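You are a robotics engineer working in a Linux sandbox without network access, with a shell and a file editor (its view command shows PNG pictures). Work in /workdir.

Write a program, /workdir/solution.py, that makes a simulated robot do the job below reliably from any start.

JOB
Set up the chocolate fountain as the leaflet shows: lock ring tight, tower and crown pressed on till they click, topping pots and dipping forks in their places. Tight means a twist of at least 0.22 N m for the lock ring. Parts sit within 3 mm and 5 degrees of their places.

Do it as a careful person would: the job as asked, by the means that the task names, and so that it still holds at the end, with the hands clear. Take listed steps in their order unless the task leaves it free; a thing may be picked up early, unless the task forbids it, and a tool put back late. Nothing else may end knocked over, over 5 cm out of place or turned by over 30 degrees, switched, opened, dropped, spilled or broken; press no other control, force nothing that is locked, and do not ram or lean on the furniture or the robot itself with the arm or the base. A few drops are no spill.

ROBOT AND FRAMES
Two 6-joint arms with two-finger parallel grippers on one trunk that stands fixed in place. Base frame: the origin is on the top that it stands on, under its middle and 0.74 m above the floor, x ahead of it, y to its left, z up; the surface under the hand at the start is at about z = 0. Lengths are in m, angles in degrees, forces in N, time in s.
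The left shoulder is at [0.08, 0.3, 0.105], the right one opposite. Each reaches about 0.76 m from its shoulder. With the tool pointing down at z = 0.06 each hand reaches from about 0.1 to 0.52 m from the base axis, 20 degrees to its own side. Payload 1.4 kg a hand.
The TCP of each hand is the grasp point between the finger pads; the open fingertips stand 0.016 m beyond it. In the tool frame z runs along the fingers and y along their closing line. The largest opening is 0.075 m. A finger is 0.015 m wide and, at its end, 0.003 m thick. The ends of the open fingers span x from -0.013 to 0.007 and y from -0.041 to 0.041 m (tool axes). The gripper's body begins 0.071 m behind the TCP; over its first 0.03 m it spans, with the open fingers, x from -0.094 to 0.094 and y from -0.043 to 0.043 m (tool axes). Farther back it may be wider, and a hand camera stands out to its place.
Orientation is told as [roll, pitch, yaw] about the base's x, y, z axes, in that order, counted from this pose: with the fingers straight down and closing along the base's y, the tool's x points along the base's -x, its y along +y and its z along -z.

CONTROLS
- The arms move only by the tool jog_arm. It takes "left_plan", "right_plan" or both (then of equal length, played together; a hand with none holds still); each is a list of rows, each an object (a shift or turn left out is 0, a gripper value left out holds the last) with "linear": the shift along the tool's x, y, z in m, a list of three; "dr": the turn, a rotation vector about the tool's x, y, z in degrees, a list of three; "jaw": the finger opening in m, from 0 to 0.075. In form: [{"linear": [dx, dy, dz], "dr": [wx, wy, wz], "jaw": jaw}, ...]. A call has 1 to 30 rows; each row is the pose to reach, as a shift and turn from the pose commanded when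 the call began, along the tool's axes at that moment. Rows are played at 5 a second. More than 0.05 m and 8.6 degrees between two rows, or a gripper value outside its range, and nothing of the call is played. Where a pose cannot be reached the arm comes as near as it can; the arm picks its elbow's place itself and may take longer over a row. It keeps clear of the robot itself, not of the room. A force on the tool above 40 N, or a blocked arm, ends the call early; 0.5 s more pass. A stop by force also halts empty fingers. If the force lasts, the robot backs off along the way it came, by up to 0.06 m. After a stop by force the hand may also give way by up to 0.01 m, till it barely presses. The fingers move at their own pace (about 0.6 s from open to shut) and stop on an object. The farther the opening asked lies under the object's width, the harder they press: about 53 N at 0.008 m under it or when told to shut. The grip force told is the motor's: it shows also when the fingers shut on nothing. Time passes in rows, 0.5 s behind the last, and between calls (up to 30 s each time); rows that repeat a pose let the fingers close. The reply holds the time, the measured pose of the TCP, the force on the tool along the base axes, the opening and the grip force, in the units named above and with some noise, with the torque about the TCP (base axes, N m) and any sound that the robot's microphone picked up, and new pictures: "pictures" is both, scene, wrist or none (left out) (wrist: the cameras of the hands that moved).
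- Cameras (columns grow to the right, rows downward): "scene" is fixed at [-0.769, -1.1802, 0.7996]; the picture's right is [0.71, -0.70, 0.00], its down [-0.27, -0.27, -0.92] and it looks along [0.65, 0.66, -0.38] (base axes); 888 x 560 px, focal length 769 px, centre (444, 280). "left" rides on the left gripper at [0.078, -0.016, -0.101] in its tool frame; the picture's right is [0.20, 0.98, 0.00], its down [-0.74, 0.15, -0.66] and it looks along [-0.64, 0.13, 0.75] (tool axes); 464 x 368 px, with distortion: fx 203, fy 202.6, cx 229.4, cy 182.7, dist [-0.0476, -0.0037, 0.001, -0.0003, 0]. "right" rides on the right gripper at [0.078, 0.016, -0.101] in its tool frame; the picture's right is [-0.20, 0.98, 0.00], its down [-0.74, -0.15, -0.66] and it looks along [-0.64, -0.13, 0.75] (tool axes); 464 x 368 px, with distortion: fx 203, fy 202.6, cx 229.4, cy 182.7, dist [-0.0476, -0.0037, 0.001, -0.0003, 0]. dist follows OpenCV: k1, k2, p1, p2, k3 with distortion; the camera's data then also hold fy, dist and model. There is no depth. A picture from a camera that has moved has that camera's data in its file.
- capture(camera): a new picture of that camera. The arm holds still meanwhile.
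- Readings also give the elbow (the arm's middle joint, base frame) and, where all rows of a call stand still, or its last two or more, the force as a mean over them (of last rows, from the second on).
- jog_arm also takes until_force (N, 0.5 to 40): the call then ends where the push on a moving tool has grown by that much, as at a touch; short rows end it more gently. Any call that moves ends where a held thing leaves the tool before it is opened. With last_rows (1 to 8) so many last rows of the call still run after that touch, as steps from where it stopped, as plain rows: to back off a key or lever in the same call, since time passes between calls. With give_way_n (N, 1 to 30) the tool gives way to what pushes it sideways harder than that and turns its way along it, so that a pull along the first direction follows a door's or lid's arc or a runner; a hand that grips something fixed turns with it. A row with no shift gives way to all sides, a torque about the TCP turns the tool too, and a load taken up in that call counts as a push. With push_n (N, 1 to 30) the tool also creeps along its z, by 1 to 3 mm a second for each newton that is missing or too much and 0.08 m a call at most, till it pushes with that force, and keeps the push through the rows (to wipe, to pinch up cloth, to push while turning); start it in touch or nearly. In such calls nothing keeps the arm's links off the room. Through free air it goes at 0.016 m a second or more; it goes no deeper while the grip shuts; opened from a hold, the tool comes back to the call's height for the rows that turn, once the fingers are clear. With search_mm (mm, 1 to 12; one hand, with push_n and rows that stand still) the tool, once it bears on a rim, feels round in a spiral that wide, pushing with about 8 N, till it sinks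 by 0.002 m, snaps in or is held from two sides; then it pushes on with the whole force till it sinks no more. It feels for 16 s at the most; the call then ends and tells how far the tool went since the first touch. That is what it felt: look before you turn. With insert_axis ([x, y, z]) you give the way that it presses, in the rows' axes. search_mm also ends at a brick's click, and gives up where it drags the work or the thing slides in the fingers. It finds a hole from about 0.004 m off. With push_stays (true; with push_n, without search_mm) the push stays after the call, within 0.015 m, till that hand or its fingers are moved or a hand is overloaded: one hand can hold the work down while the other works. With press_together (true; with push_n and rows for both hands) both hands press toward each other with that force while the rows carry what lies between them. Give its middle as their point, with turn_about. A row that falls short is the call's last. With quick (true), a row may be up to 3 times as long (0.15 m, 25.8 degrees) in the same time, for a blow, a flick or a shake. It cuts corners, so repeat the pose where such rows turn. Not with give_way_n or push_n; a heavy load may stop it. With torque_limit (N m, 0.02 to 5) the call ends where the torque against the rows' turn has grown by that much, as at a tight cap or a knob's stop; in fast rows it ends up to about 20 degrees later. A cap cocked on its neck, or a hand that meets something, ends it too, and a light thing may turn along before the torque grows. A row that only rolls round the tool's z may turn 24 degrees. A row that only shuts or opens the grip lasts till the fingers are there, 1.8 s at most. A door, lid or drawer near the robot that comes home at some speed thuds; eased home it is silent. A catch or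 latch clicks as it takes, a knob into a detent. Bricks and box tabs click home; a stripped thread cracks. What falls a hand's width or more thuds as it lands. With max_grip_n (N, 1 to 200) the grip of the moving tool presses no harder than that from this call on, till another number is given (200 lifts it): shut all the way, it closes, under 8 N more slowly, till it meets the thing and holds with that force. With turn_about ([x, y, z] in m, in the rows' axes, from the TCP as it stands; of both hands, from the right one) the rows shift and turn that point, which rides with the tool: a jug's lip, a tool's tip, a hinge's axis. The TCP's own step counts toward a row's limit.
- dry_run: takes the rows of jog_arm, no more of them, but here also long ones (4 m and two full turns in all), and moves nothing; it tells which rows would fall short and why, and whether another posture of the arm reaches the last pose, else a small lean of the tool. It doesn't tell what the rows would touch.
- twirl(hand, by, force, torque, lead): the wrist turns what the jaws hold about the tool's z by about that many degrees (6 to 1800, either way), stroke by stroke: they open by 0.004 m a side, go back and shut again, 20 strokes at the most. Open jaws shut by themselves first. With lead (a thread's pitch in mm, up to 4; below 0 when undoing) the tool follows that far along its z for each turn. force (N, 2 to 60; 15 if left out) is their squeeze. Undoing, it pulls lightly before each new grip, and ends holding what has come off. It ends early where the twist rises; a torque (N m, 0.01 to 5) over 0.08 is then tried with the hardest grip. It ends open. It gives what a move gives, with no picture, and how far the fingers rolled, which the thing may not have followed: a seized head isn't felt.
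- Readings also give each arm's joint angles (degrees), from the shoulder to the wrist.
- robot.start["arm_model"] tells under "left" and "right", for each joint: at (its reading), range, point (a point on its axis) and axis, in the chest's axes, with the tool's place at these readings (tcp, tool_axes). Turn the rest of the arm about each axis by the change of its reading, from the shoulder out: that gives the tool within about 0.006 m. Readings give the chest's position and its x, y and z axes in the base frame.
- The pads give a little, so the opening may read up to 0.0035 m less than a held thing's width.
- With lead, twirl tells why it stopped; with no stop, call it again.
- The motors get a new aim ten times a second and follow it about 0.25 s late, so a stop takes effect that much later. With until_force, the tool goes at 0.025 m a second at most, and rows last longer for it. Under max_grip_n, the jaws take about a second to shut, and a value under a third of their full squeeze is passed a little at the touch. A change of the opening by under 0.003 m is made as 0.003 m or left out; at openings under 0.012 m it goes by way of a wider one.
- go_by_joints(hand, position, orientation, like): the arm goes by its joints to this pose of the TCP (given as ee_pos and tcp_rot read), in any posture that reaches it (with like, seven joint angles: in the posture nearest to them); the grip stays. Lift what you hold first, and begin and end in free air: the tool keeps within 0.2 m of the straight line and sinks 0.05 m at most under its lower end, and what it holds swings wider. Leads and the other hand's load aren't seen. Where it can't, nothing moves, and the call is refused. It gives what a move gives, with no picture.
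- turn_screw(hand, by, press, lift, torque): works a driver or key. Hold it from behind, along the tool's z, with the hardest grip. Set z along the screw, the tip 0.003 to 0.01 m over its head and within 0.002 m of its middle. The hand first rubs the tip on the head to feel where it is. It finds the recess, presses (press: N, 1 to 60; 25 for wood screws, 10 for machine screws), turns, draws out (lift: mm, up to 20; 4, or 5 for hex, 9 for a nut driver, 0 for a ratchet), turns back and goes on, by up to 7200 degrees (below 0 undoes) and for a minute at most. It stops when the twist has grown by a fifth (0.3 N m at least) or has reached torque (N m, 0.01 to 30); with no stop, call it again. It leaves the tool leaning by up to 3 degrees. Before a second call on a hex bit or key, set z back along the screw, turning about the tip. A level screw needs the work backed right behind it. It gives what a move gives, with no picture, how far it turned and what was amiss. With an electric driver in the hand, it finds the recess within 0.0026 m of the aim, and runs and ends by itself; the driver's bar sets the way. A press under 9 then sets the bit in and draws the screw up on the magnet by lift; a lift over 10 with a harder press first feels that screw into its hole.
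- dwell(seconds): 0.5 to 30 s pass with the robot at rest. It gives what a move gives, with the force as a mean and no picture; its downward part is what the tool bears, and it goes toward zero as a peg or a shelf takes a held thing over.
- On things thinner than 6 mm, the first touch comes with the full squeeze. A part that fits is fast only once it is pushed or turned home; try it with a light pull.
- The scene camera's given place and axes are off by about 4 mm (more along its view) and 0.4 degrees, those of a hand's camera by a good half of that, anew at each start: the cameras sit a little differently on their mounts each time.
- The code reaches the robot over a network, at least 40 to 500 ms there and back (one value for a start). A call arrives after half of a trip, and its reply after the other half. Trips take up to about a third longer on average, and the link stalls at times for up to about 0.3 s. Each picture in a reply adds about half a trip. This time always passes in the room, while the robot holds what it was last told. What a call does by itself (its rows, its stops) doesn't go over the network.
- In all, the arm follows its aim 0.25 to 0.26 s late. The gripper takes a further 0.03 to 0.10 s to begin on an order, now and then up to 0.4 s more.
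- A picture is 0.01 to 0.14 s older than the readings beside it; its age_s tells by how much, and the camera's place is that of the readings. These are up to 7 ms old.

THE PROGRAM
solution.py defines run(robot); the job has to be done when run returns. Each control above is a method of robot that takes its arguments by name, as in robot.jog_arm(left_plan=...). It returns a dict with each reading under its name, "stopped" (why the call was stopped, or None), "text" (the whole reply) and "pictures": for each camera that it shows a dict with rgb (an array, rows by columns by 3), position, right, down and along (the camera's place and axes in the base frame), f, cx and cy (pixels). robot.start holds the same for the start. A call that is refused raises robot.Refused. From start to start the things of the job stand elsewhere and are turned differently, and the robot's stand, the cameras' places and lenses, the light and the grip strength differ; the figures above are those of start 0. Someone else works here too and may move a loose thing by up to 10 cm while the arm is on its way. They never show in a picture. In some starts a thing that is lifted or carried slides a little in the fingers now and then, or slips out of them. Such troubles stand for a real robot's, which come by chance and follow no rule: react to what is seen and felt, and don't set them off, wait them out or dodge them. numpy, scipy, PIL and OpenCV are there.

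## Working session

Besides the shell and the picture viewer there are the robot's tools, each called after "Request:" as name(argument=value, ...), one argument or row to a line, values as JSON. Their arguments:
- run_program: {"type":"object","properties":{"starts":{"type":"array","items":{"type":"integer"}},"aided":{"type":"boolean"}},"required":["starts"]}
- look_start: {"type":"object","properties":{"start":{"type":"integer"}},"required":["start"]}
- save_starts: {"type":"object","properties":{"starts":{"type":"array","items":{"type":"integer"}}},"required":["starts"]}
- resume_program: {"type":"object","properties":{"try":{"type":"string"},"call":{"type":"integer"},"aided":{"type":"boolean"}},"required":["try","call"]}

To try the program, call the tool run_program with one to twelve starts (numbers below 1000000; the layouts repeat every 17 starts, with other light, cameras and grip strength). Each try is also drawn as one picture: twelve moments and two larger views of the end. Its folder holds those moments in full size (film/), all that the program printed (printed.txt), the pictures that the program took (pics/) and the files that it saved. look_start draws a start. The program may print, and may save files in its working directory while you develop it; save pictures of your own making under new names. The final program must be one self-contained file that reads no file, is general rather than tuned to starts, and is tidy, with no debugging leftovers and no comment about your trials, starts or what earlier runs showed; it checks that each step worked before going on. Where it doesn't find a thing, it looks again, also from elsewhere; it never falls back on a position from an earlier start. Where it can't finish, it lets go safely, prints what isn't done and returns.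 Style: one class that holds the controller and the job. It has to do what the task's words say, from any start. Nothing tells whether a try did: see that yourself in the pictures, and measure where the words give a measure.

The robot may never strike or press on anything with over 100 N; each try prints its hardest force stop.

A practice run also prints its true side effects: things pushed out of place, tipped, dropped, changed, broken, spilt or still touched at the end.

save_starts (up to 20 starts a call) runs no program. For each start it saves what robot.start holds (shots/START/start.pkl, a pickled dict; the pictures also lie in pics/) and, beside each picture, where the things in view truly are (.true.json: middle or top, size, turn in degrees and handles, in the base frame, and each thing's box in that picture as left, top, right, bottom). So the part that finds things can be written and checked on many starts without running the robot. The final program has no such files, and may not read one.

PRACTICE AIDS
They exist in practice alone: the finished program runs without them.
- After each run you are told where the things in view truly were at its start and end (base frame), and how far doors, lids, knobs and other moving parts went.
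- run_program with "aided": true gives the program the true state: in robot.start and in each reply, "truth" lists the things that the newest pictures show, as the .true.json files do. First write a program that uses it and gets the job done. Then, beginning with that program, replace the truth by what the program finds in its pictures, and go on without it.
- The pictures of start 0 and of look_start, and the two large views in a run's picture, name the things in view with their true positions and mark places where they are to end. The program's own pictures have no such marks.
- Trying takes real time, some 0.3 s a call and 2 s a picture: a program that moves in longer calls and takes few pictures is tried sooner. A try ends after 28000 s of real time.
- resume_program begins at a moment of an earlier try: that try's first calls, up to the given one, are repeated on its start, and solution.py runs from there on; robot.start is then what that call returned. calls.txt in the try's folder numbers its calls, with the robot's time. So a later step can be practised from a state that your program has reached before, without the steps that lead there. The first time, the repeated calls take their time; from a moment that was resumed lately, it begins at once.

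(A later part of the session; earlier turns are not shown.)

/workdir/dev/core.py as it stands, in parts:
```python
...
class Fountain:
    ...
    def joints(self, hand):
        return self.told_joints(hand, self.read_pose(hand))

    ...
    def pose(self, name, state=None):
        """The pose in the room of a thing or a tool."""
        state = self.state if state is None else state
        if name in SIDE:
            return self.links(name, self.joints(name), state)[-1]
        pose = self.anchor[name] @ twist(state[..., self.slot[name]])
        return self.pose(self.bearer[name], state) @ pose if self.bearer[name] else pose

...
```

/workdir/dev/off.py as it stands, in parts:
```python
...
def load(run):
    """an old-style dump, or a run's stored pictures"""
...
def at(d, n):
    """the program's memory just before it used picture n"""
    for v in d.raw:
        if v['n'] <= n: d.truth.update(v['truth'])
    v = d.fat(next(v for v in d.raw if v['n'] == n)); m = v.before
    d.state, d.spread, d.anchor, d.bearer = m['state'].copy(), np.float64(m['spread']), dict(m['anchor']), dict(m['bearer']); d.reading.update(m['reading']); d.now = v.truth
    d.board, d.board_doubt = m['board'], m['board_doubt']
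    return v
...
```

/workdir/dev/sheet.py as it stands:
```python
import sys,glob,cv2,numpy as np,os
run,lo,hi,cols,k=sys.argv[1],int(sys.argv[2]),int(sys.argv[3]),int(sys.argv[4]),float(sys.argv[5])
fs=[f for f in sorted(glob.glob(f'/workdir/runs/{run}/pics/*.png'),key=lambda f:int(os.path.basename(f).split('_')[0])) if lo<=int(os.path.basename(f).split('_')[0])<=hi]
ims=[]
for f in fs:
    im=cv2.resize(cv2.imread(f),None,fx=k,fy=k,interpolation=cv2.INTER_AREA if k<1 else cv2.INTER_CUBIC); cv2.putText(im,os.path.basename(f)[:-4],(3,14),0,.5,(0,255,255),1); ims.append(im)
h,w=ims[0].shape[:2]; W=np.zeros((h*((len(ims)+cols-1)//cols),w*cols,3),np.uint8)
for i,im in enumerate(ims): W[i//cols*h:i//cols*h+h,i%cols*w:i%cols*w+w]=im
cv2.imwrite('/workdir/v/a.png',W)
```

Request:
run_program(
  starts=[0,1,2,3,4,5,6,7],
  aided=true,
)

```text
start 0: the program ran to its end; ended at 1907 s after 890 calls; force stops 0; side effects: none; picture: runs/040_start0/film.png
truly, at the start (base frame, m): fountain base middle [0.227, 0.022, 0.06], turned -105.0 degrees; fountain basin middle [0.277, 0.324, 0.023], turned 47.0 degrees; auger middle [0.41, -0.105, 0.07], turned -90.0 degrees; large tier middle [0.295, -0.225, 0.023], turned -90.0 degrees; medium tier middle [0.34, -0.346, 0.022], turned -90.0 degrees; small tier middle [0.405, -0.267, 0.021], turned -90.0 degrees; pink topping pot middle [0.483, 0.308, 0.024], turned -54.0 degrees; white topping pot middle [0.523, 0.441, 0.022], turned 40.0 degrees; red dipping fork middle [0.482, -0.372, 0.066], turned -90.0 degrees; teal dipping fork middle [0.482, -0.288, 0.066], turned -90.0 degrees; yellow dipping fork middle [0.482, -0.33, 0.066], turned -90.0 degrees; lock ring middle [0.47, 0.173, 0.019],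 turned -101.0 degrees; fountain tower middle [0.458, -0.152, 0.029], turned 97.0 degrees; fountain crown middle [0.438, 0.049, 0.019], turned 37.0 degrees; fork holder middle [0.482, -0.33, 0.023], turned 0.0 degrees; pink t-shirt middle [0.316, -0.529, 0.032], its own corners (two of the hem, then the upper outer ends) [[0.32, -0.608, 0.001], [0.312, -0.536, 0.001], [0.414, -0.48, 0.001], [0.239, -0.584, 0.001]], the middle of its top edge [0.338, -0.445, 0.005], 20% lying open
truly, at the end (base frame, m): fountain base middle [0.227, 0.022, 0.06], turned -105.0 degrees; fountain basin middle [0.227, 0.022, 0.093], turned -35.0 degrees; auger middle [0.213, -0.009, 0.099], turned -111.0 degrees; large tier middle [0.227, 0.022, 0.128], turned -50.0 degrees; medium tier middle [0.227, 0.022, 0.159], turned 60.0 degrees; small tier middle [0.226, 0.022, 0.19], turned -34.0 degrees; white topping pot middle [0.524, 0.441, 0.022], turned 40.0 degrees; red dipping fork middle [0.154, -0.086, 0.074], turned 34.0 degrees; teal dipping fork middle [0.472, -0.211, 0.014], turned -41.0 degrees; yellow dipping fork middle [0.231, -0.107, 0.074], turned -67.0 degrees; lock ring middle [0.227, 0.022, 0.092], turned -150.0 degrees; fountain tower middle [0.227, 0.022, 0.155], turned -120.0 degrees; fountain crown middle [0.227, 0.022, 0.218], turned 18.0 degrees; pink t-shirt middle [0.316, -0.529, 0.032], its own corners (two of the hem, then the upper outer ends) [[0.32, -0.608, 0.001], [0.312, -0.536, 0.001], [0.414, -0.48, 0.001], [0.239, -0.584, 0.001]], the middle of its top edge [0.338, -0.445, 0.005], 20% lying open; fork holder middle [0.481, -0.33, 0.023], turned 1.0 degrees; red checked napkin middle [0.343, 0.563, 0.02], its own corners [[0.238, 0.586, 0.001], [0.293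, 0.512, 0.001], [0.304, 0.483, 0.001], [0.455, 0.633, 0.001]], 26% lying open

start 1: the program ran to its end; ended at 1669 s after 912 calls; force stops 0; side effects: none; picture: runs/040_start1/film.png
truly, at the start (base frame, m): fountain base middle [0.242, 0.106, 0.06], turned -13.0 degrees; fountain basin middle [0.217, 0.398, 0.023], turned 95.0 degrees; auger middle [0.41, -0.055, 0.07], turned -90.0 degrees; large tier middle [0.295, -0.175, 0.023], turned -90.0 degrees; medium tier middle [0.34, -0.296, 0.022], turned -90.0 degrees; small tier middle [0.405, -0.217, 0.021], turned -90.0 degrees; pink topping pot middle [0.483, 0.379, 0.024], turned -136.0 degrees; white topping pot middle [0.4, 0.439, 0.024], turned 75.0 degrees; red dipping fork middle [0.482, -0.322, 0.066], turned -90.0 degrees; yellow dipping fork middle [0.482, -0.28, 0.066], turned -90.0 degrees; lock ring middle [0.483, 0.111, 0.019], turned 10.0 degrees; fountain tower middle [0.487, -0.018, 0.029], turned -81.0 degrees; fountain crown middle [0.414, 0.271, 0.019], turned 150.0 degrees; fork holder middle [0.482, -0.28, 0.023], turned 0.0 degrees; pink t-shirt middle [0.316, -0.479, 0.032], its own corners (two of the hem, then the upper outer ends) [[0.32, -0.558, 0.001], [0.312, -0.486, 0.001], [0.414, -0.43, 0.001], [0.239, -0.534, 0.001]], the middle of its top edge [0.338, -0.395, 0.005], 20% lying open; fountain board middle [0.345, 0.08, 0.012], turned -90.0 degrees
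truly, at the end (base frame, m): fountain base middle [0.242, 0.107, 0.06], turned -13.0 degrees; fountain basin middle [0.243, 0.106, 0.093], turned -9.0 degrees; large tier middle [0.242, 0.107, 0.128], turned -75.0 degrees; medium tier middle [0.243, 0.107, 0.159], turned 66.0 degrees; small tier middle [0.242, 0.106, 0.19], turned -38.0 degrees; pink topping pot middle [0.483, 0.379, 0.024], turned -136.0 degrees; white topping pot middle [0.4, 0.439, 0.024], turned 74.0 degrees; red dipping fork middle [0.534, -0.138, 0.01], turned 73.0 degrees; teal dipping fork middle [0.362, 0.081, 0.074], turned -48.0 degrees; yellow dipping fork middle [0.361, -0.183, 0.014], turned 69.0 degrees; lock ring middle [0.242, 0.107, 0.092], turned -151.0 degrees; fountain tower middle [0.242, 0.107, 0.155], turned 36.0 degrees; fountain crown middle [0.242, 0.107, 0.218], turned 109.0 degrees; pink t-shirt middle [0.316, -0.479, 0.032], its own corners (two of the hem, then the upper outer ends) [[0.32, -0.558, 0.001], [0.312, -0.486, 0.001], [0.414, -0.43, 0.001], [0.239, -0.534, 0.001]], the middle of its top edge [0.338, -0.395, 0.005], 20% lying open; fork holder middle [0.481, -0.28, 0.023], turned 0.0 degrees; red checked napkin middle [0.343, 0.613, 0.02], its own corners [[0.238, 0.636, 0.001], [0.293, 0.562, 0.001], [0.304, 0.533, 0.001], [0.455, 0.683, 0.001]], 26% lying open

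start 2: the program ran to its end; ended at 1680 s after 716 calls; force stops 0; side effects: none; picture: runs/040_start2/film.png
truly, at the start (base frame, m): fountain base middle [0.198, 0.025, 0.06], turned -81.0 degrees; fountain basin middle [0.267, 0.347, 0.023], turned 113.0 degrees; auger middle [0.407, -0.112, 0.07], turned -90.0 degrees; large tier middle [0.293, -0.233, 0.023], turned -90.0 degrees; medium tier middle [0.339, -0.354, 0.022], turned -90.0 degrees; small tier middle [0.403, -0.274, 0.021], turned -90.0 degrees; pink topping pot middle [0.443, 0.313, 0.024], turned -90.0 degrees; white topping pot middle [0.408, 0.429, 0.024], turned -178.0 degrees; red dipping fork middle [0.481, -0.378, 0.066], turned -90.0 degrees; teal dipping fork middle [0.48, -0.294, 0.066], turned -90.0 degrees; yellow dipping fork middle [0.481, -0.336, 0.066], turned -90.0 degrees; lock ring middle [0.435, 0.033, 0.019], turned 77.0 degrees; fountain tower middle [0.366, -0.051, 0.029], turned 163.0 degrees; fountain crown middle [0.478, 0.22, 0.019], turned 179.0 degrees; fork holder middle [0.481, -0.336, 0.023], turned 0.0 degrees; pink t-shirt middle [0.316, -0.529, 0.032], its own corners (two of the hem, then the upper outer ends) [[0.32, -0.608, 0.001], [0.312, -0.536, 0.001], [0.414, -0.48, 0.001], [0.239, -0.584, 0.001]], the middle of its top edge [0.338, -0.445, 0.005], 20% lying open
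truly, at the end (base frame, m): fountain base middle [0.14, -0.014, 0.058], turned -77.0 degrees; fountain basin middle [0.295, 0.307, 0.023], turned 165.0 degrees; auger middle [0.407, -0.113, 0.07], turned -89.0 degrees; large tier middle [0.293, -0.234, 0.023], turned -90.0 degrees; medium tier middle [0.339, -0.354, 0.022], turned -90.0 degrees; small tier middle [0.403, -0.275, 0.021], turned -90.0 degrees; pink topping pot middle [0.443, 0.313, 0.024], turned -90.0 degrees; white topping pot middle [0.408, 0.428, 0.024], turned -178.0 degrees; red dipping fork middle [0.186, -0.112, 0.071], turned 161.0 degrees; teal dipping fork middle [0.2, -0.07, 0.026], turned 96.0 degrees; yellow dipping fork middle [0.439, -0.395, 0.014], turned 162.0 degrees; fountain tower middle [0.372, -0.03, 0.029], turned 81.0 degrees; fountain crown middle [0.478, 0.219, 0.019], turned 179.0 degrees; pink t-shirt middle [0.316, -0.529, 0.032], its own corners (two of the hem, then the upper outer ends) [[0.32, -0.608, 0.001], [0.312, -0.536, 0.001], [0.414, -0.48, 0.001], [0.239, -0.584, 0.001]], the middle of its top edge [0.338, -0.445, 0.005], 20% lying open; red checked napkin middle [0.343, 0.563, 0.02], its own corners [[0.238, 0.586, 0.001], [0.293, 0.512, 0.001], [0.304, 0.483, 0.001], [0.455, 0.633, 0.001]], 26% lying open; fork holder middle [0.48, -0.337, 0.023], turned 1.0 degrees

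start 3: the program ran to its end; ended at 1496 s after 781 calls; force stops 0; side effects: none; picture: runs/040_start3/film.png
truly, at the start (base frame, m): fountain base middle [0.235, 0.065, 0.06], turned 88.0 degrees; fountain basin middle [0.24, 0.342, 0.023], turned 86.0 degrees; auger middle [0.41, -0.105, 0.07], turned -90.0 degrees; large tier middle [0.295, -0.225, 0.023], turned -90.0 degrees; medium tier middle [0.34, -0.346, 0.022], turned -90.0 degrees; small tier middle [0.405, -0.267, 0.021], turned -90.0 degrees; pink topping pot middle [0.524, 0.323, 0.022], turned -146.0 degrees; white topping pot middle [0.43, 0.433, 0.024], turned 31.0 degrees; red dipping fork middle [0.482, -0.372, 0.066], turned -90.0 degrees; teal dipping fork middle [0.482, -0.288, 0.066], turned -90.0 degrees; yellow dipping fork middle [0.482, -0.33, 0.066], turned -90.0 degrees; lock ring middle [0.445, 0.097, 0.019], turned 105.0 degrees; fountain tower middle [0.465, 0.026, 0.029], turned 73.0 degrees; fountain crown middle [0.433, 0.211, 0.019], turned 170.0 degrees; fork holder middle [0.482, -0.33, 0.023], turned 0.0 degrees; pink t-shirt middle [0.316, -0.529, 0.032], its own corners (two of the hem, then the upper outer ends) [[0.32, -0.608, 0.001], [0.312, -0.536, 0.001], [0.414, -0.48, 0.001], [0.239, -0.584, 0.001]], the middle of its top edge [0.338, -0.445, 0.005], 20% lying open
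truly, at the end (base frame, m): fountain base middle [0.235, 0.065, 0.06], turned 88.0 degrees; fountain basin middle [0.236, 0.065, 0.093], turned 9.0 degrees; large tier middle [0.236, 0.065, 0.128], turned -39.0 degrees; medium tier middle [0.235, 0.065, 0.159], turned 63.0 degrees; small tier middle [0.235, 0.065, 0.19], turned -37.0 degrees; pink topping pot middle [0.525, 0.323, 0.022], turned -147.0 degrees; white topping pot middle [0.43, 0.433, 0.024], turned 31.0 degrees; red dipping fork middle [0.277, 0.189, 0.074], turned -138.0 degrees; teal dipping fork middle [0.241, 0.192, 0.074], turned 78.0 degrees; yellow dipping fork middle [0.197, 0.191, 0.074], turned -12.0 degrees; lock ring middle [0.235, 0.065, 0.092], turned 65.0 degrees; fountain tower middle [0.235, 0.065, 0.155], turned 140.0 degrees; fountain crown middle [0.235, 0.065, 0.218], turned 140.0 degrees; pink t-shirt middle [0.316, -0.529, 0.032], its own corners (two of the hem, then the upper outer ends) [[0.32, -0.608, 0.001], [0.312, -0.536, 0.001], [0.414, -0.48, 0.001], [0.239, -0.584, 0.001]], the middle of its top edge [0.338, -0.445, 0.005], 20% lying open; fork holder middle [0.48, -0.33, 0.023], turned -1.0 degrees; red checked napkin middle [0.343, 0.563, 0.02], its own corners [[0.238, 0.586, 0.001], [0.293, 0.512, 0.001], [0.304, 0.483, 0.001], [0.455, 0.633, 0.001]], 26% lying open

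start 4: the program ran to its end; ended at 1666 s after 888 calls; force stops 0; side effects: none; picture: runs/040_start4/film.png
truly, at the start (base frame, m): fountain base middle [0.275, 0.03, 0.06], turned -90.0 degrees; fountain basin middle [0.27, 0.328, 0.023], turned -154.0 degrees; auger middle [0.41, -0.105, 0.07], turned -90.0 degrees; large tier middle [0.295, -0.225, 0.023], turned -90.0 degrees; medium tier middle [0.34, -0.346, 0.022], turned -90.0 degrees; small tier middle [0.405, -0.267, 0.021], turned -90.0 degrees; pink topping pot middle [0.528, 0.287, 0.021], turned -90.0 degrees; white topping pot middle [0.423, 0.376, 0.024], turned -4.0 degrees; red dipping fork middle [0.482, -0.372, 0.066], turned -90.0 degrees; teal dipping fork middle [0.482, -0.288, 0.066], turned -90.0 degrees; yellow dipping fork middle [0.482, -0.33, 0.066], turned -90.0 degrees; lock ring middle [0.387, 0.038, 0.019], turned 168.0 degrees; fountain tower middle [0.477, -0.156, 0.029], turned -30.0 degrees; fountain crown middle [0.48, 0.14, 0.019], turned 85.0 degrees; fork holder middle [0.482, -0.33, 0.023], turned 0.0 degrees; pink t-shirt middle [0.316, -0.529, 0.032], its own corners (two of the hem, then the upper outer ends) [[0.32, -0.608, 0.001], [0.312, -0.536, 0.001], [0.414, -0.48, 0.001], [0.239, -0.584, 0.001]], the middle of its top edge [0.338, -0.445, 0.005], 20% lying open
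truly, at the end (base frame, m): fountain base middle [0.275, 0.03, 0.06], turned -90.0 degrees; fountain basin middle [0.274, 0.03, 0.093], turned 122.0 degrees; large tier middle [0.276, 0.03, 0.128], turned -6.0 degrees; medium tier middle [0.276, 0.029, 0.159], turned 56.0 degrees; small tier middle [0.275, 0.03, 0.19], turned -39.0 degrees; pink topping pot middle [0.529, 0.287, 0.021], turned -90.0 degrees; white topping pot middle [0.423, 0.376, 0.024], turned -4.0 degrees; red dipping fork middle [0.238, -0.093, 0.074], turned -167.0 degrees; teal dipping fork middle [0.277, -0.094, 0.074], turned 100.0 degrees; yellow dipping fork middle [0.314, -0.093, 0.074], turned -50.0 degrees; lock ring middle [0.275, 0.03, 0.092], turned -131.0 degrees; fountain tower middle [0.275, 0.03, 0.155], turned -33.0 degrees; fountain crown middle [0.275, 0.03, 0.218], turned 56.0 degrees; pink t-shirt middle [0.316, -0.529, 0.032], its own corners (two of the hem, then the upper outer ends) [[0.32, -0.608, 0.001], [0.312, -0.536, 0.001], [0.414, -0.48, 0.001], [0.239, -0.584, 0.001]], the middle of its top edge [0.338, -0.445, 0.005], 20% lying open; red checked napkin middle [0.343, 0.563, 0.02], its own corners [[0.238, 0.586, 0.001], [0.293, 0.512, 0.001], [0.304, 0.483, 0.001], [0.455, 0.633, 0.001]], 26% lying open; fork holder middle [0.482, -0.33, 0.023], turned 0.0 degrees

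start 5: the program ran to its end; ended at 1824 s after 787 calls; force stops 0; side effects: none; picture: runs/040_start5/film.png
truly, at the start (base frame, m): fountain base middle [0.253, 0.044, 0.06], turned -90.0 degrees; fountain basin middle [0.225, 0.35, 0.023], turned -170.0 degrees; auger middle [0.41, -0.105, 0.07], turned -90.0 degrees; large tier middle [0.295, -0.225, 0.023], turned -90.0 degrees; medium tier middle [0.34, -0.346, 0.022], turned -90.0 degrees; small tier middle [0.405, -0.267, 0.021], turned -90.0 degrees; pink topping pot middle [0.552, 0.346, 0.016], turned -85.0 degrees; white topping pot middle [0.433, 0.38, 0.024], turned -136.0 degrees; teal dipping fork middle [0.482, -0.288, 0.066], turned -90.0 degrees; yellow dipping fork middle [0.482, -0.33, 0.066], turned -90.0 degrees; lock ring middle [0.494, 0.078, 0.019], turned 1.0 degrees; fountain tower middle [0.426, -0.045, 0.029], turned -64.0 degrees; fountain crown middle [0.421, 0.056, 0.019], turned 50.0 degrees; fork holder middle [0.482, -0.33, 0.023], turned 0.0 degrees; pink t-shirt middle [0.316, -0.529, 0.032], its own corners (two of the hem, then the upper outer ends) [[0.32, -0.608, 0.001], [0.312, -0.536, 0.001], [0.414, -0.48, 0.001], [0.239, -0.584, 0.001]], the middle of its top edge [0.338, -0.445, 0.005], 20% lying open; red checked napkin middle [0.343, 0.563, 0.02], its own corners [[0.238, 0.586, 0.001], [0.293, 0.512, 0.001], [0.304, 0.483, 0.001], [0.455, 0.633, 0.001]], 26% lying open
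truly, at the end (base frame, m): fountain base middle [0.253, 0.044, 0.06], turned -90.0 degrees; fountain basin middle [0.252, 0.044, 0.093], turned 155.0 degrees; large tier middle [0.254, 0.044, 0.128], turned -36.0 degrees; medium tier middle [0.254, 0.044, 0.159], turned 65.0 degrees; small tier middle [0.253, 0.043, 0.19], turned -35.0 degrees; pink topping pot middle [0.552, 0.346, 0.016], turned -85.0 degrees; white topping pot middle [0.433, 0.38, 0.024], turned -137.0 degrees; red dipping fork middle [0.429, -0.313, 0.014], turned 3.0 degrees; teal dipping fork middle [0.255, -0.08, 0.074], turned -138.0 degrees; yellow dipping fork middle [0.295, -0.083, 0.074], turned -39.0 degrees; fountain tower middle [0.253, 0.044, 0.155], turned -153.0 degrees; fountain crown middle [0.253, 0.044, 0.218], turned 46.0 degrees; pink t-shirt middle [0.316, -0.529, 0.032], its own corners (two of the hem, then the upper outer ends) [[0.32, -0.608, 0.001], [0.312, -0.536, 0.001], [0.414, -0.48, 0.001], [0.239, -0.584, 0.001]], the middle of its top edge [0.338, -0.445, 0.005], 20% lying open; fork holder middle [0.482, -0.33, 0.023], turned 0.0 degrees; red checked napkin middle [0.343, 0.563, 0.02], its own corners [[0.238, 0.586, 0.001], [0.293, 0.512, 0.001], [0.304, 0.483, 0.001], [0.455, 0.633, 0.001]], 26% lying open

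start 6: the program ran to its end; ended at 2083 s after 883 calls; force stops 0; side effects: none; picture: runs/040_start6/film.png
truly, at the start (base frame, m): fountain base middle [0.225, 0.08, 0.06], turned -90.0 degrees; fountain basin middle [0.255, 0.365, 0.023], turned -90.0 degrees; auger middle [0.36, -0.055, 0.07], turned -90.0 degrees; large tier middle [0.245, -0.175, 0.023], turned -90.0 degrees; medium tier middle [0.29, -0.296, 0.022], turned -90.0 degrees; small tier middle [0.355, -0.217, 0.021], turned -90.0 degrees; pink topping pot middle [0.481, 0.417, 0.021], turned 78.0 degrees; white topping pot middle [0.392, 0.471, 0.024], turned -147.0 degrees; red dipping fork middle [0.432, -0.322, 0.066], turned -90.0 degrees; teal dipping fork middle [0.432, -0.238, 0.066], turned -90.0 degrees; yellow dipping fork middle [0.432, -0.28, 0.066], turned -90.0 degrees; lock ring middle [0.346, 0.1, 0.019], turned 44.0 degrees; fountain tower middle [0.437, -0.093, 0.029], turned -87.0 degrees; fountain crown middle [0.429, 0.123, 0.019], turned -15.0 degrees; fork holder middle [0.432, -0.28, 0.023], turned 0.0 degrees; pink t-shirt middle [0.266, -0.479, 0.032], its own corners (two of the hem, then the upper outer ends) [[0.27, -0.558, 0.001], [0.262, -0.486, 0.001], [0.364, -0.43, 0.001], [0.189, -0.534, 0.001]], the middle of its top edge [0.288, -0.395, 0.005], 20% lying open
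truly, at the end (base frame, m): fountain base middle [0.226, 0.08, 0.06], turned -90.0 degrees; fountain basin middle [0.225, 0.08, 0.093], turned 169.0 degrees; auger middle [0.387, 0.05, 0.02], turned -103.0 degrees; large tier middle [0.226, 0.08, 0.128], turned -73.0 degrees; medium tier middle [0.226, 0.079, 0.159], turned 68.0 degrees; small tier middle [0.226, 0.08, 0.19], turned -83.0 degrees; pink topping pot middle [0.482, 0.417, 0.021], turned 79.0 degrees; white topping pot middle [0.392, 0.471, 0.024], turned -147.0 degrees; red dipping fork middle [0.184, -0.044, 0.074], turned -4.0 degrees; teal dipping fork middle [0.225, -0.043, 0.074], turned -91.0 degrees; yellow dipping fork middle [0.266, -0.043, 0.074], turned -44.0 degrees; lock ring middle [0.226, 0.08, 0.092], turned -140.0 degrees; fountain tower middle [0.226, 0.08, 0.155], turned -25.0 degrees; fountain crown middle [0.226, 0.08, 0.218], turned -53.0 degrees; pink t-shirt middle [0.266, -0.479, 0.032], its own corners (two of the hem, then the upper outer ends) [[0.27, -0.558, 0.001], [0.262, -0.486, 0.001], [0.364, -0.43, 0.001], [0.189, -0.534, 0.001]], the middle of its top edge [0.288, -0.395, 0.005], 20% lying open; fork holder middle [0.432, -0.28, 0.023], turned 0.0 degrees

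start 7: the program ran to its end; ended at 1514 s after 807 calls; force stops 0; side effects: none; picture: runs/040_start7/film.png
truly, at the start (base frame, m): fountain base middle [0.212, 0.044, 0.06], turned -61.0 degrees; fountain basin middle [0.288, 0.352, 0.023], turned -19.0 degrees; auger middle [0.406, -0.098, 0.07], turned -90.0 degrees; large tier middle [0.292, -0.219, 0.023], turned -90.0 degrees; medium tier middle [0.338, -0.34, 0.022], turned -90.0 degrees; small tier middle [0.403, -0.26, 0.021], turned -90.0 degrees; pink topping pot middle [0.501, 0.318, 0.024], turned 13.0 degrees; white topping pot middle [0.5, 0.434, 0.024], turned 44.0 degrees; red dipping fork middle [0.481, -0.364, 0.066], turned -90.0 degrees; teal dipping fork middle [0.48, -0.28, 0.066], turned -90.0 degrees; yellow dipping fork middle [0.48, -0.322, 0.066], turned -90.0 degrees; lock ring middle [0.446, 0.089, 0.019], turned 12.0 degrees; fountain tower middle [0.442, -0.157, 0.029], turned 158.0 degrees; fountain crown middle [0.429, 0.002, 0.019], turned 140.0 degrees; fork holder middle [0.48, -0.322, 0.023], turned 0.0 degrees; pink t-shirt middle [0.316, -0.529, 0.032], its own corners (two of the hem, then the upper outer ends) [[0.32, -0.608, 0.001], [0.312, -0.536, 0.001], [0.414, -0.48, 0.001], [0.239, -0.584, 0.001]], the middle of its top edge [0.338, -0.445, 0.005], 20% lying open
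truly, at the end (base frame, m): fountain base middle [0.212, 0.044, 0.06], turned -61.0 degrees; fountain basin middle [0.213, 0.045, 0.093], turned -99.0 degrees; large tier middle [0.212, 0.044, 0.128], turned -41.0 degrees; medium tier middle [0.212, 0.045, 0.159], turned 62.0 degrees; small tier middle [0.212, 0.044, 0.19], turned -31.0 degrees; pink topping pot middle [0.501, 0.318, 0.024], turned 13.0 degrees; white topping pot middle [0.5, 0.434, 0.024], turned 44.0 degrees; red dipping fork middle [0.235, -0.083, 0.074], turned -52.0 degrees; teal dipping fork middle [0.27, -0.064, 0.074], turned -46.0 degrees; yellow dipping fork middle [0.329, -0.334, 0.014], turned -162.0 degrees; lock ring middle [0.212, 0.044, 0.092], turned -8.0 degrees; fountain tower middle [0.212, 0.044, 0.155], turned 81.0 degrees; fountain crown middle [0.212, 0.044, 0.218], turned 136.0 degrees; pink t-shirt middle [0.316, -0.529, 0.032], its own corners (two of the hem, then the upper outer ends) [[0.32, -0.608, 0.001], [0.312, -0.536, 0.001], [0.414, -0.48, 0.001], [0.239, -0.584, 0.001]], the middle of its top edge [0.338, -0.445, 0.005], 20% lying open; fork holder middle [0.48, -0.322, 0.023], turned 1.0 degrees; red checked napkin middle [0.343, 0.563, 0.02], its own corners [[0.238, 0.586, 0.001], [0.293, 0.512, 0.001], [0.304, 0.483, 0.001], [0.455, 0.633, 0.001]], 26% lying open
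```

```bash
cd /workdir; for i in 0 1 2 3 4 5 6 7; do echo "== $i"; sed 's/  */ /g' runs/040_start$i/dev.txt | grep -E "DROP |GAVE|INSTALL (aug|.* fork|.* False)|CRASH" | sed 's/lean //; s/(old)//; s/\[ /[/g' | cut -c1-110; done
```

```text
== 0
[202] DROP auger 8 [53.6 -23. 184.4] 1.6 true [53 -23 185] 2
[320] INSTALL auger False 
[320] GAVE UP auger
[335] DROP tower 8 [147.6 -49.3 159.7] 64.9 true [148 -50 160] 65
[524] DROP small tier 3 [165.1 -245.1 95.5] 0.4 true [166 -245 95] 0
[612] DROP yellow fork 0 [253.3 -353.2 107.5] 0.6 true [255 -353 108] 0
[661] INSTALL yellow fork True [4.2 -130. 72.7] 3.3 true [4 -129 74] 3
[673] DROP teal fork 3 [216.1 -268.3 115.4] 2.1 true [218 -268 116] 2
[847] INSTALL teal fork False 
[847] GAVE UP teal fork
[888] INSTALL red fork True [-73.6 -108.2 73. ] 2.7 true [-73 -108 74] 2
== 1
[116] DROP lock ring 3 [194.5 13.9 97.1] 2.2 true [195 13 99] 2
[220] DROP auger 3 [121.2 -164.5 142.1] 1.9 true [120 -164 142] 1
[265] INSTALL auger True [-0. 0. 158.] 0.0 true [0 1 158] 0
[351] DROP large tier 0 [54.1 -278.2 59.1] 0.6 true [51 -280 60] 1
[513] DROP yellow fork 8 [95.1 -243.4 124.1] 5.3 true [93 -245 124] 4
[684] INSTALL yellow fork False 
[684] GAVE UP yellow fork
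[719] INSTALL teal fork True [120.9 -25.4 72.8] 2.7 true [120 -26 74] 3
[732] DROP red fork 8 [231.2 -221.7 138. ] 7.5 true [228 -224 138] 7
[911] INSTALL red fork False 
[911] GAVE UP red fork
== 2
[169] INSTALL basin False [4.5 4.3 135.3] 2.2 true [71 38 120] 12
[169] GAVE UP basin
[206] DROP yellow fork 5 [216.1 -272.6 135.9] 0.6 true [273 -236 136] 1
[351] INSTALL yellow fork False 
[351] GAVE UP yellow fork
[584] INSTALL teal fork False 
[584] GAVE UP teal fork
[596] DROP red fork 8 [191.9 -221.7 136.6] 1.7 true [250 -186 137] 1
[714] INSTALL red fork True [-15.1 -131.8 72.1] 2.6 true [46 -98 71] 3
== 3
[120] DROP lock ring 3 [191.8 70.4 100.1] 0.8 true [191 70 101] 0
[224] DROP auger 3 [162.5 -181.6 170. ] 4.6 true [160 -181 170] 4
[268] INSTALL auger True [-0. -0. 158.] 0.0 true [0 0 158] 0
[331] DROP large tier 0 [56.8 -284.6 52.1] 1.9 true [58 -285 53] 2
[531] INSTALL yellow fork True [-37.6 126.2 72.9] 3.5 true [-37 126 74] 4
[542] DROP teal fork 8 [221.4 -155. 149.5] 2.5 true [222 -155 149] 1
[694] INSTALL teal fork True [5. 127. 72.8] 2.5 true [6 127 74] 2
[706] DROP red fork 8 [264.4 -243.1 148.4] 7.6 true [263 -243 149] 6
[779] INSTALL red fork True [42.5 124.1 72.5] 3.8 true [42 124 74] 4
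== 4
[119] DROP lock ring 8 [40.5 161.2 114.8] 7.8 true [42 161 116] 8
[222] DROP auger 5 [57.1 -193.2 179.8] 2.5 true [54 -194 180] 4
[269] INSTALL auger True [0. -0. 158.] 0.0 true [0 0 158] 0
[381] DROP large tier 5 [33.9 -181.4 145. ] 0.9 true [34 -182 147] 1
[557] INSTALL yellow fork True [39.3 -123.7 73.1] 1.9 true [39 -123 74] 2
[570] DROP teal fork 3 [168.7 -277.6 118.5] 1.7 true [168 -278 118] 1
[617] INSTALL teal fork True [3. -124.4 72.9] 2.8 true [2 -124 74] 3
[630] DROP red fork 3 [175.2 -366.2 135.4] 0.5 true [172 -368 136] 1
[886] INSTALL red fork True [-37.7 -124.6 72.9] 3.6 true [-37 -123 74] 4
== 5
[215] DROP auger 0 [157.3 -148.8 115. ] 1.5 true [156 -149 115] 0
[259] INSTALL auger True [0. -0. 158.] 0.0 true [0 0 158] 0
[270] DROP tower 0 [180.1 -86.2 65.6] 95.0 true [180 -86 66] 95
[389] DROP medium tier 0 [86.6 -389.9 61.1] 0.9 true [87 -390 62] 1
[537] INSTALL yellow fork True [41.5 -127.2 72.7] 3.5 true [42 -127 74] 4
[549] DROP teal fork 5 [156.7 -242.9 128.5] 2.4 true [157 -243 128] 2
[593] INSTALL teal fork True [1.2 -124.4 72.9] 3.1 true [2 -124 74] 3
[604] DROP red fork 5 [193.4 -312.9 143.2] 1.5 true [192 -312 143] 1
[786] INSTALL red fork False 
[786] GAVE UP red fork
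== 6
[197] DROP auger 8 [20.2 -17.1 192.3] 1.4 true [18 -16 192] 2
[387] INSTALL auger False 
[387] GAVE UP auger
[399] DROP tower 0 [174.3 -176.3 63.6] 93.8 true [169 -179 64] 94
[681] DROP crown 0 [199.3 61.2 59.6] 1.0 true [201 58 59] 1
[737] DROP yellow fork 0 [212.2 -358.2 108.5] 0.5 true [207 -360 109] 0
[786] INSTALL yellow fork True [41.8 -123.6 73.6] 2.5 true [40 -123 74] 3
[795] DROP teal fork 0 [212.7 -316.5 109.4] 0.6 true [207 -318 111] 0
[849] INSTALL teal fork True [1.8 -123.6 72.9] 2.5 true [-1 -123 74] 3
[881] INSTALL red fork True [-39.5 -125.3 73. ] 2.6 true [-42 -124 74] 2
== 7
[126] DROP lock ring 5 [293.3 98.9 105.9] 8.8 true [292 100 108] 9
[264] DROP auger 0 [194.9 -144.7 112.7] 1.1 true [193 -144 114] 0
[311] INSTALL auger True [-0. 0. 158.] 0.0 true [1 -1 158] 0
[448] DROP small tier 0 [184.4 -305.1 59.4] 0.7 true [187 -305 60] 1
[545] DROP yellow fork 5 [189.5 -288.5 144.9] 1.9 true [191 -286 146] 2
[711] INSTALL yellow fork False 
[711] GAVE UP yellow fork
[722] DROP teal fork 0 [266.3 -325.7 110.4] 0.4 true [269 -324 111] 1
[772] INSTALL teal fork True [57.4 -108.8 73. ] 3.5 true [58 -108 74] 3
[805] INSTALL red fork True [22.6 -128.2 73.2] 2.6 true [23 -127 74] 3
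```

```bash
cd /workdir && sed 's/  */ /g' runs/040_start2/dev.txt | grep -v SEARCH | sed -n 1,60p | cut -c1-190
```

```text
[83] CK prepare True t=196 wall 589 cpu 102 rss 257 free 2019
[83] DROPS auger lock ring small tier yellow fork red fork
[83] fetch basin False ('left', 22, 0, 6)
[91] gap 4.9 6 [ 2. -0.9 0.9 0.6 0.4 0. ]
[95] l basin: NO 0.34 n623 s18 [ 23.6 49.8 126.8] lean 11.1 true [ 39 53 131] 9
[95] l basin: NO 0.48 n591 s1 [ 23.6 49.8 126.8] lean 11.1 true [ 39 53 131] 9
[99] post right -1.3 [ 40. -28.9 139.3 13.7 57.6 31. ]
[101] l basin: NO 0.38 n607 s17 [ 30.9 53.5 130. ] lean 12.3 true [ 42 56 130] 11
[106] r basin: NO 0.41 n411 s21 [ -9.4 -1. 111.7] lean 2.0 true [ 49 41 115] 7
[106] align 15.5 0.9 7.5 [-13.6 1.5 114.7] lean 7.5 true [ 49 41 115] 7
[111] l basin: NO 0.40 n448 s18 [ -4.8 0.5 119.2] lean 1.2 true [ 53 39 120] 2
[111] l basin: NO 0.42 n445 s0 [ -4.8 0.5 119.2] lean 1.2 true [ 53 39 120] 2
[111] align 5.1 5.2 1.2 [ -4.8 0.5 119.2] lean 1.2 true [ 53 39 120] 2
[116] r basin: NO 0.51 n416 s50 [ -2.6 -0.9 114.3] lean 0.7 true [ 54 38 118] 3
[116] align 6.0 4.7 2.7 [ -5.3 -0.2 118.7] lean 2.7 true [ 54 38 118] 3
[120] r basin: NO 0.21 n469 s13 [ 1.7 4.3 138.9] lean 0.9 true [ 68 38 126] 10
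[120] r basin: NO 0.50 n508 s13 [ 1.7 4.3 138.9] lean 0.9 true [ 68 38 126] 10
[120] l basin: NO 0.19 n437 s4 [ 1.7 4.3 138.9] lean 0.9 true [ 68 38 126] 10
[120] l basin: NO 0.38 n627 s17 [ 1.7 4.3 138.9] lean 0.9 true [ 68 38 126] 10
[124] r basin: NO 0.23 n485 s18 [ 1.6 6.1 137.5] lean 1.4 true [ 68 40 125] 10
[124] r basin: NO 0.36 n490 s11 [ 1.6 6.1 137.5] lean 1.4 true [ 68 40 125] 10
[124] l basin: NO 0.19 n444 s3 [ 1.6 6.1 137.5] lean 1.4 true [ 68 40 125] 10
[124] l basin: NO 0.39 n602 s11 [ 1.6 6.1 137.5] lean 1.4 true [ 68 40 125] 10
[128] r basin: NO 0.15 n493 s6 [ 0.8 7.5 136.1] lean 1.8 true [ 67 42 123] 10
[128] r basin: NO 0.53 n497 s12 [ 0.8 7.5 136.1] lean 1.8 true [ 67 42 123] 10
[128] l basin: NO 0.20 n431 s3 [ 0.8 7.5 136.1] lean 1.8 true [ 67 42 123] 10
[128] l basin: NO 0.43 n594 s12 [ 0.8 7.5 136.1] lean 1.8 true [ 67 42 123] 10
[132] r basin: NO 0.25 n482 s28 [ 1.2 9.7 133.8] lean 2.6 true [ 67 45 120] 11
[132] r basin: NO 0.49 n495 s12 [ 1.2 9.7 133.8] lean 2.6 true [ 67 45 120] 11
[132] l basin: NO 0.25 n421 s16 [ 1.2 9.7 133.8] lean 2.6 true [ 67 45 120] 11
[132] l basin: NO 0.44 n593 s16 [ 1.2 9.7 133.8] lean 2.6 true [ 67 45 120] 11
[136] r basin: NO 0.25 n517 s29 [ 1.3 10.2 133.9] lean 2.7 true [ 67 45 121] 11
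[136] r basin: NO 0.51 n499 s12 [ 1.3 10.2 133.9] lean 2.7 true [ 67 45 121] 11
[136] l basin: NO 0.28 n439 s18 [ 1.3 10.2 133.9] lean 2.7 true [ 67 45 121] 11
[136] l basin: NO 0.46 n605 s9 [ 1.3 10.2 133.9] lean 2.7 true [ 67 45 121] 11
[140] r basin: NO 0.26 n488 s26 [ 1.4 10.6 134.4] lean 2.8 true [ 67 45 121] 11
[140] r basin: NO 0.50 n481 s12 [ 1.4 10.6 134.4] lean 2.8 true [ 67 45 121] 11
[140] l basin: NO 0.21 n440 s2 [ 1.4 10.6 134.4] lean 2.8 true [ 67 45 121] 11
[140] l basin: NO 0.45 n608 s9 [ 1.4 10.6 134.4] lean 2.8 true [ 67 45 121] 11
[144] r basin: NO 0.12 n461 s3 [ 7.6 2.6 132.5] lean 1.9 true [ 75 37 118] 12
[144] r basin: NO 0.29 n465 s7 [ 7.6 2.6 132.5] lean 1.9 true [ 75 37 118] 12
[144] l basin: NO 0.28 n438 s2 [ 7.6 2.6 132.5] lean 1.9 true [ 75 37 118] 12
[144] l basin: NO 0.49 n575 s12 [ 7.6 2.6 132.5] lean 1.9 true [ 75 37 118] 12
[148] r basin: NO 0.14 n483 s3 [ 4. 2.7 133.1] lean 1.5 true [ 71 37 118] 12
[148] r basin: NO 0.54 n476 s14 [ 4. 2.7 133.1] lean 1.5 true [ 71 37 118] 12
[148] l basin: NO 0.23 n431 s0 [ 4. 2.7 133.1] lean 1.5 true [ 71 37 118] 12
[148] l basin: NO 0.40 n579 s11 [ 4. 2.7 133.1] lean 1.5 true [ 71 37 118] 12
[152] r basin: NO 0.12 n476 s2 [ 3.3 2.4 133.2] lean 1.4 true [ 69 37 118] 12
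[152] r basin: NO 0.29 n473 s5 [ 3.3 2.4 133.2] lean 1.4 true [ 69 37 118] 12
[152] l basin: NO 0.21 n450 s2 [ 3.3 2.4 133.2] lean 1.4 true [ 69 37 118] 12
[152] l basin: NO 0.52 n578 s12 [ 3.3 2.4 133.2] lean 1.4 true [ 69 37 118] 12
[156] r basin: NO 0.16 n470 s12 [ 2.9 2.7 133.5] lean 1.2 true [ 69 36 119] 11
[156] r basin: NO 0.48 n485 s17 [ 2.9 2.7 133.5] lean 1.2 true [ 69 36 119] 11
[156] l basin: NO 0.21 n436 s1 [ 2.9 2.7 133.5] lean 1.2 true [ 69 36 119] 11
[156] l basin: NO 0.38 n609 s12 [ 2.9 2.7 133.5] lean 1.2 true [ 69 36 119] 11
[160] r basin: NO 0.14 n487 s2 [ 3. 2.3 133.6] lean 1.3 true [ 69 36 119] 11
[160] r basin: NO 0.54 n456 s13 [ 3. 2.3 133.6] lean 1.3 true [ 69 36 119] 11
[160] l basin: NO 0.25 n447 s1 [ 3. 2.3 133.6] lean 1.3 true [ 69 36 119] 11
[160] l basin: NO 0.33 n644 s18 [ 3. 2.3 133.6] lean 1.3 true [ 69 36 119] 11
[164] r basin: NO 0.16 n472 s9 [ 3.2 2. 133.3] lean 1.5 true [ 69 36 118] 11
```

View /workdir/runs/040_start2/film.png

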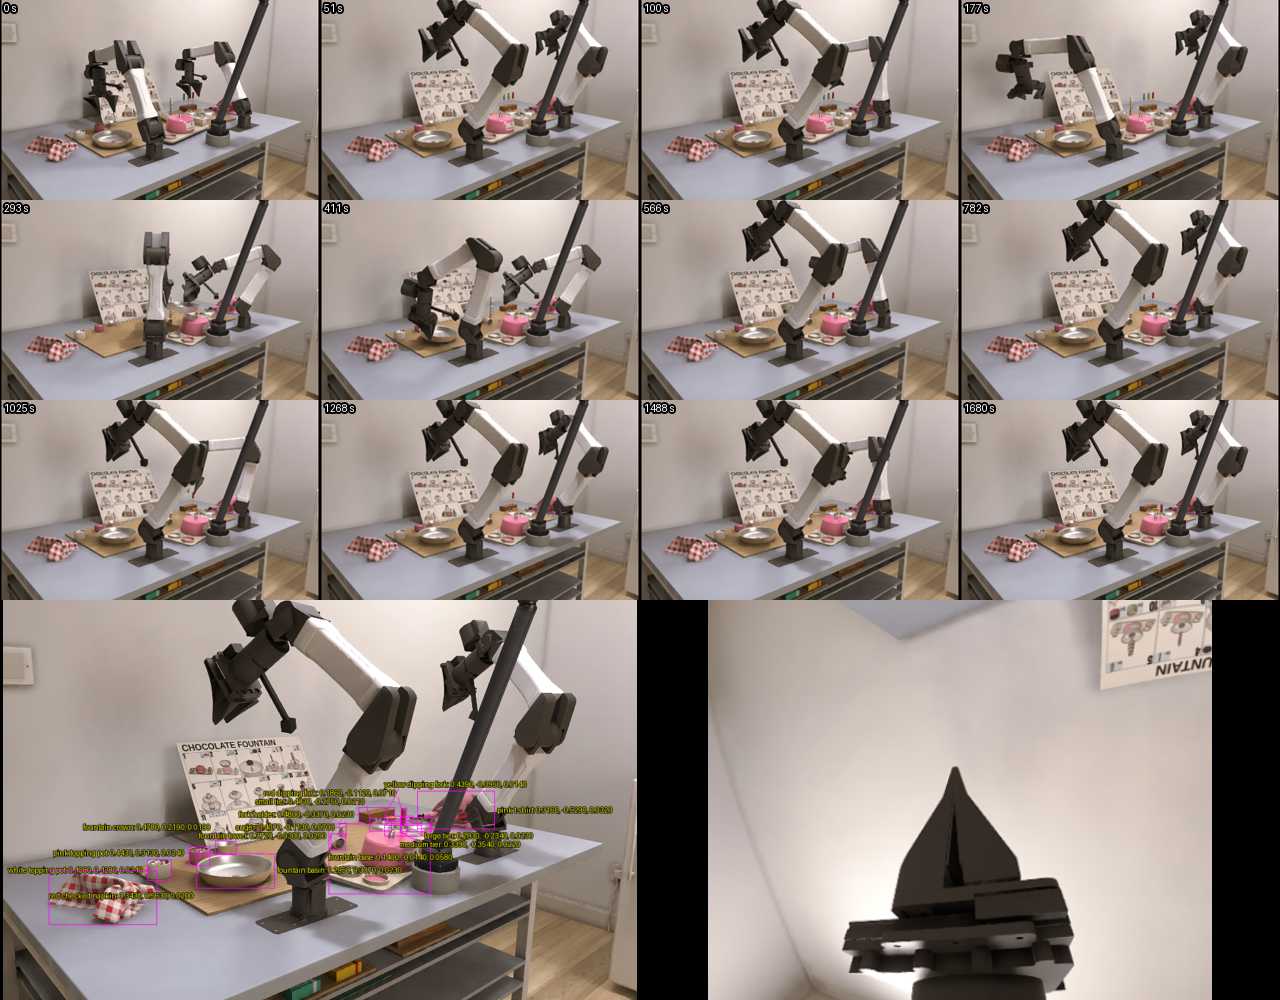

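```bash
cd /workdir/dev && cat > t58.py <<'E'
from off import *
import sys
d=load(sys.argv[1]); lo,hi=int(sys.argv[2]),int(sys.argv[3])
for v in d.raw:
    if lo<=v['n']<=hi:
        w=at(d,v['n']); t=v['truth']
        print(v['n'],v['hand'],*[(k[-6:],t[k]['centre'],t[k]['tilt']) for k in t if any(s in k for s in sys.argv[4:])],'est base',d.pose('base')[:3,3], d.joints(v['hand']))
E
python t58.py 040_start2 80 120 base basin; sed -n 88,112p ../runs/040_start2/calls.txt | tr '\n' ';'; python sheet.py 040_start2 85 106 4 0.7
```

```text
81 left ('n base', [0.198, 0.025, 0.06], 0) (' basin', [0.267, 0.347, 0.023], 0) est base [191.4  23.3   8. ] [ -4.5  -4.3 100.2  77.7 115.5 -73.6]
83 left ('n base', [0.198, 0.025, 0.06], 0) (' basin', [0.267, 0.347, 0.023], 0) est base [191.4  23.4   8. ] [ 6.1 -4.3 98.4 48.9 69.  98.9]
85 left ('n base', [0.198, 0.025, 0.06], 0) (' basin', [0.267, 0.347, 0.023], 0) est base [191.4  23.3   8. ] [-26.2  12.3 101.5  73.8  80.8 -50.9]
88 left ('n base', [0.198, 0.025, 0.06], 0) (' basin', [0.267, 0.347, 0.023], 0) est base [191.9  22.7   8. ] [-27.4  13.2 105.3  69.6  80.  -52.7]
93 left ('n base', [0.198, 0.025, 0.06], 0) (' basin', [0.276, 0.348, 0.061], 1) est base [191.9  22.7   8. ] [-27.4  13.  102.5  72.4  79.9 -52.6]
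95 left ('n base', [0.183, 0.023, 0.069], 14) (' basin', [0.222, 0.076, 0.131], 9) est base [193.6  20.5   8. ] [37.9  4.5 92.7 78.9 85.  -0.1]
98 right ('n base', [0.191, 0.024, 0.062], 7) (' basin', [0.232, 0.08, 0.13], 12) est base [193.6  20.5   8. ] [-15.2 -34.7  84.8  70.1  89.8  -0.1]
100 left ('n base', [0.19, 0.024, 0.062], 7) (' basin', [0.232, 0.079, 0.13], 11) est base [193.6  20.5   8. ] [37.9  4.2 92.2 78.6 87.4  1.3]
101 right ('n base', [0.19, 0.023, 0.062], 7) (' basin', [0.232, 0.079, 0.13], 11) est base [193.6  20.5   8. ] [ 40.  -28.8 139.1  13.9  57.7  31.1]
105 left ('n base', [0.137, -0.015, 0.06], 7) (' basin', [0.186, 0.026, 0.115], 7) est base [193.7  20.3   8. ] [ 43.7   5.5 100.   69.6  75.6   7.3]
106 right ('n base', [0.137, -0.015, 0.06], 7) (' basin', [0.186, 0.026, 0.115], 7) est base [193.7  20.3   8. ] [ 39.9 -28.8 139.1  14.4  57.7  31. ]
110 left ('n base', [0.14, -0.013, 0.058], 4) (' basin', [0.193, 0.025, 0.12], 2) est base [193.6  20.4   8. ] [45.8  4.  98.3 69.2 81.5  9.1]
111 right ('n base', [0.14, -0.014, 0.058], 4) (' basin', [0.193, 0.025, 0.12], 2) est base [193.6  20.4   8. ] [ 39.8 -28.8 139.1  14.2  58.5  30.9]
115 left ('n base', [0.14, -0.014, 0.058], 4) (' basin', [0.194, 0.024, 0.118], 3) est base [193.6  20.4   8. ] [46.2  5.  98.  69.  82.3  9.6]
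116 right ('n base', [0.14, -0.014, 0.058], 4) (' basin', [0.194, 0.024, 0.118], 3) est base [193.6  20.4   8. ] [ 39.8 -28.8 139.2  14.6  58.8  30.9]
119 left ('n base', [0.14, -0.014, 0.058], 4) (' basin', [0.208, 0.024, 0.126], 10) est base [193.6  20.4   8. ] [47.1  9.  87.5 75.4 84.7 -0.4]
120 right ('n base', [0.14, -0.014, 0.058], 4) (' basin', [0.208, 0.024, 0.126], 10) est base [193.6  20.4   8. ] [ 39.5 -28.8 139.1  15.8  58.9  30.3]
88 235.8 s capture;89 237.4 s jog_arm;90 238.5 s jog_arm;91 240.2 s jog_arm;92 242.3 s jog_arm;93 242.7 s capture;94 248.6 s jog_arm;95 249.1 s capture;96 253.8 s jog_arm;97 255.7 s jog_arm;98 256.1 s capture;99 262.5 s jog_arm;100 262.9 s capture;101 263.5 s capture;102 268.8 s jog_arm;103 270.5 s jog_arm;104 271.6 s jog_arm;105 272.0 s capture;106 272.6 s capture;107 276.4 s jog_arm;108 277.5 s jog_arm;109 278.6 s jog_arm;110 279.0 s capture;111 279.6 s capture;112 283.3 s jog_arm;
```

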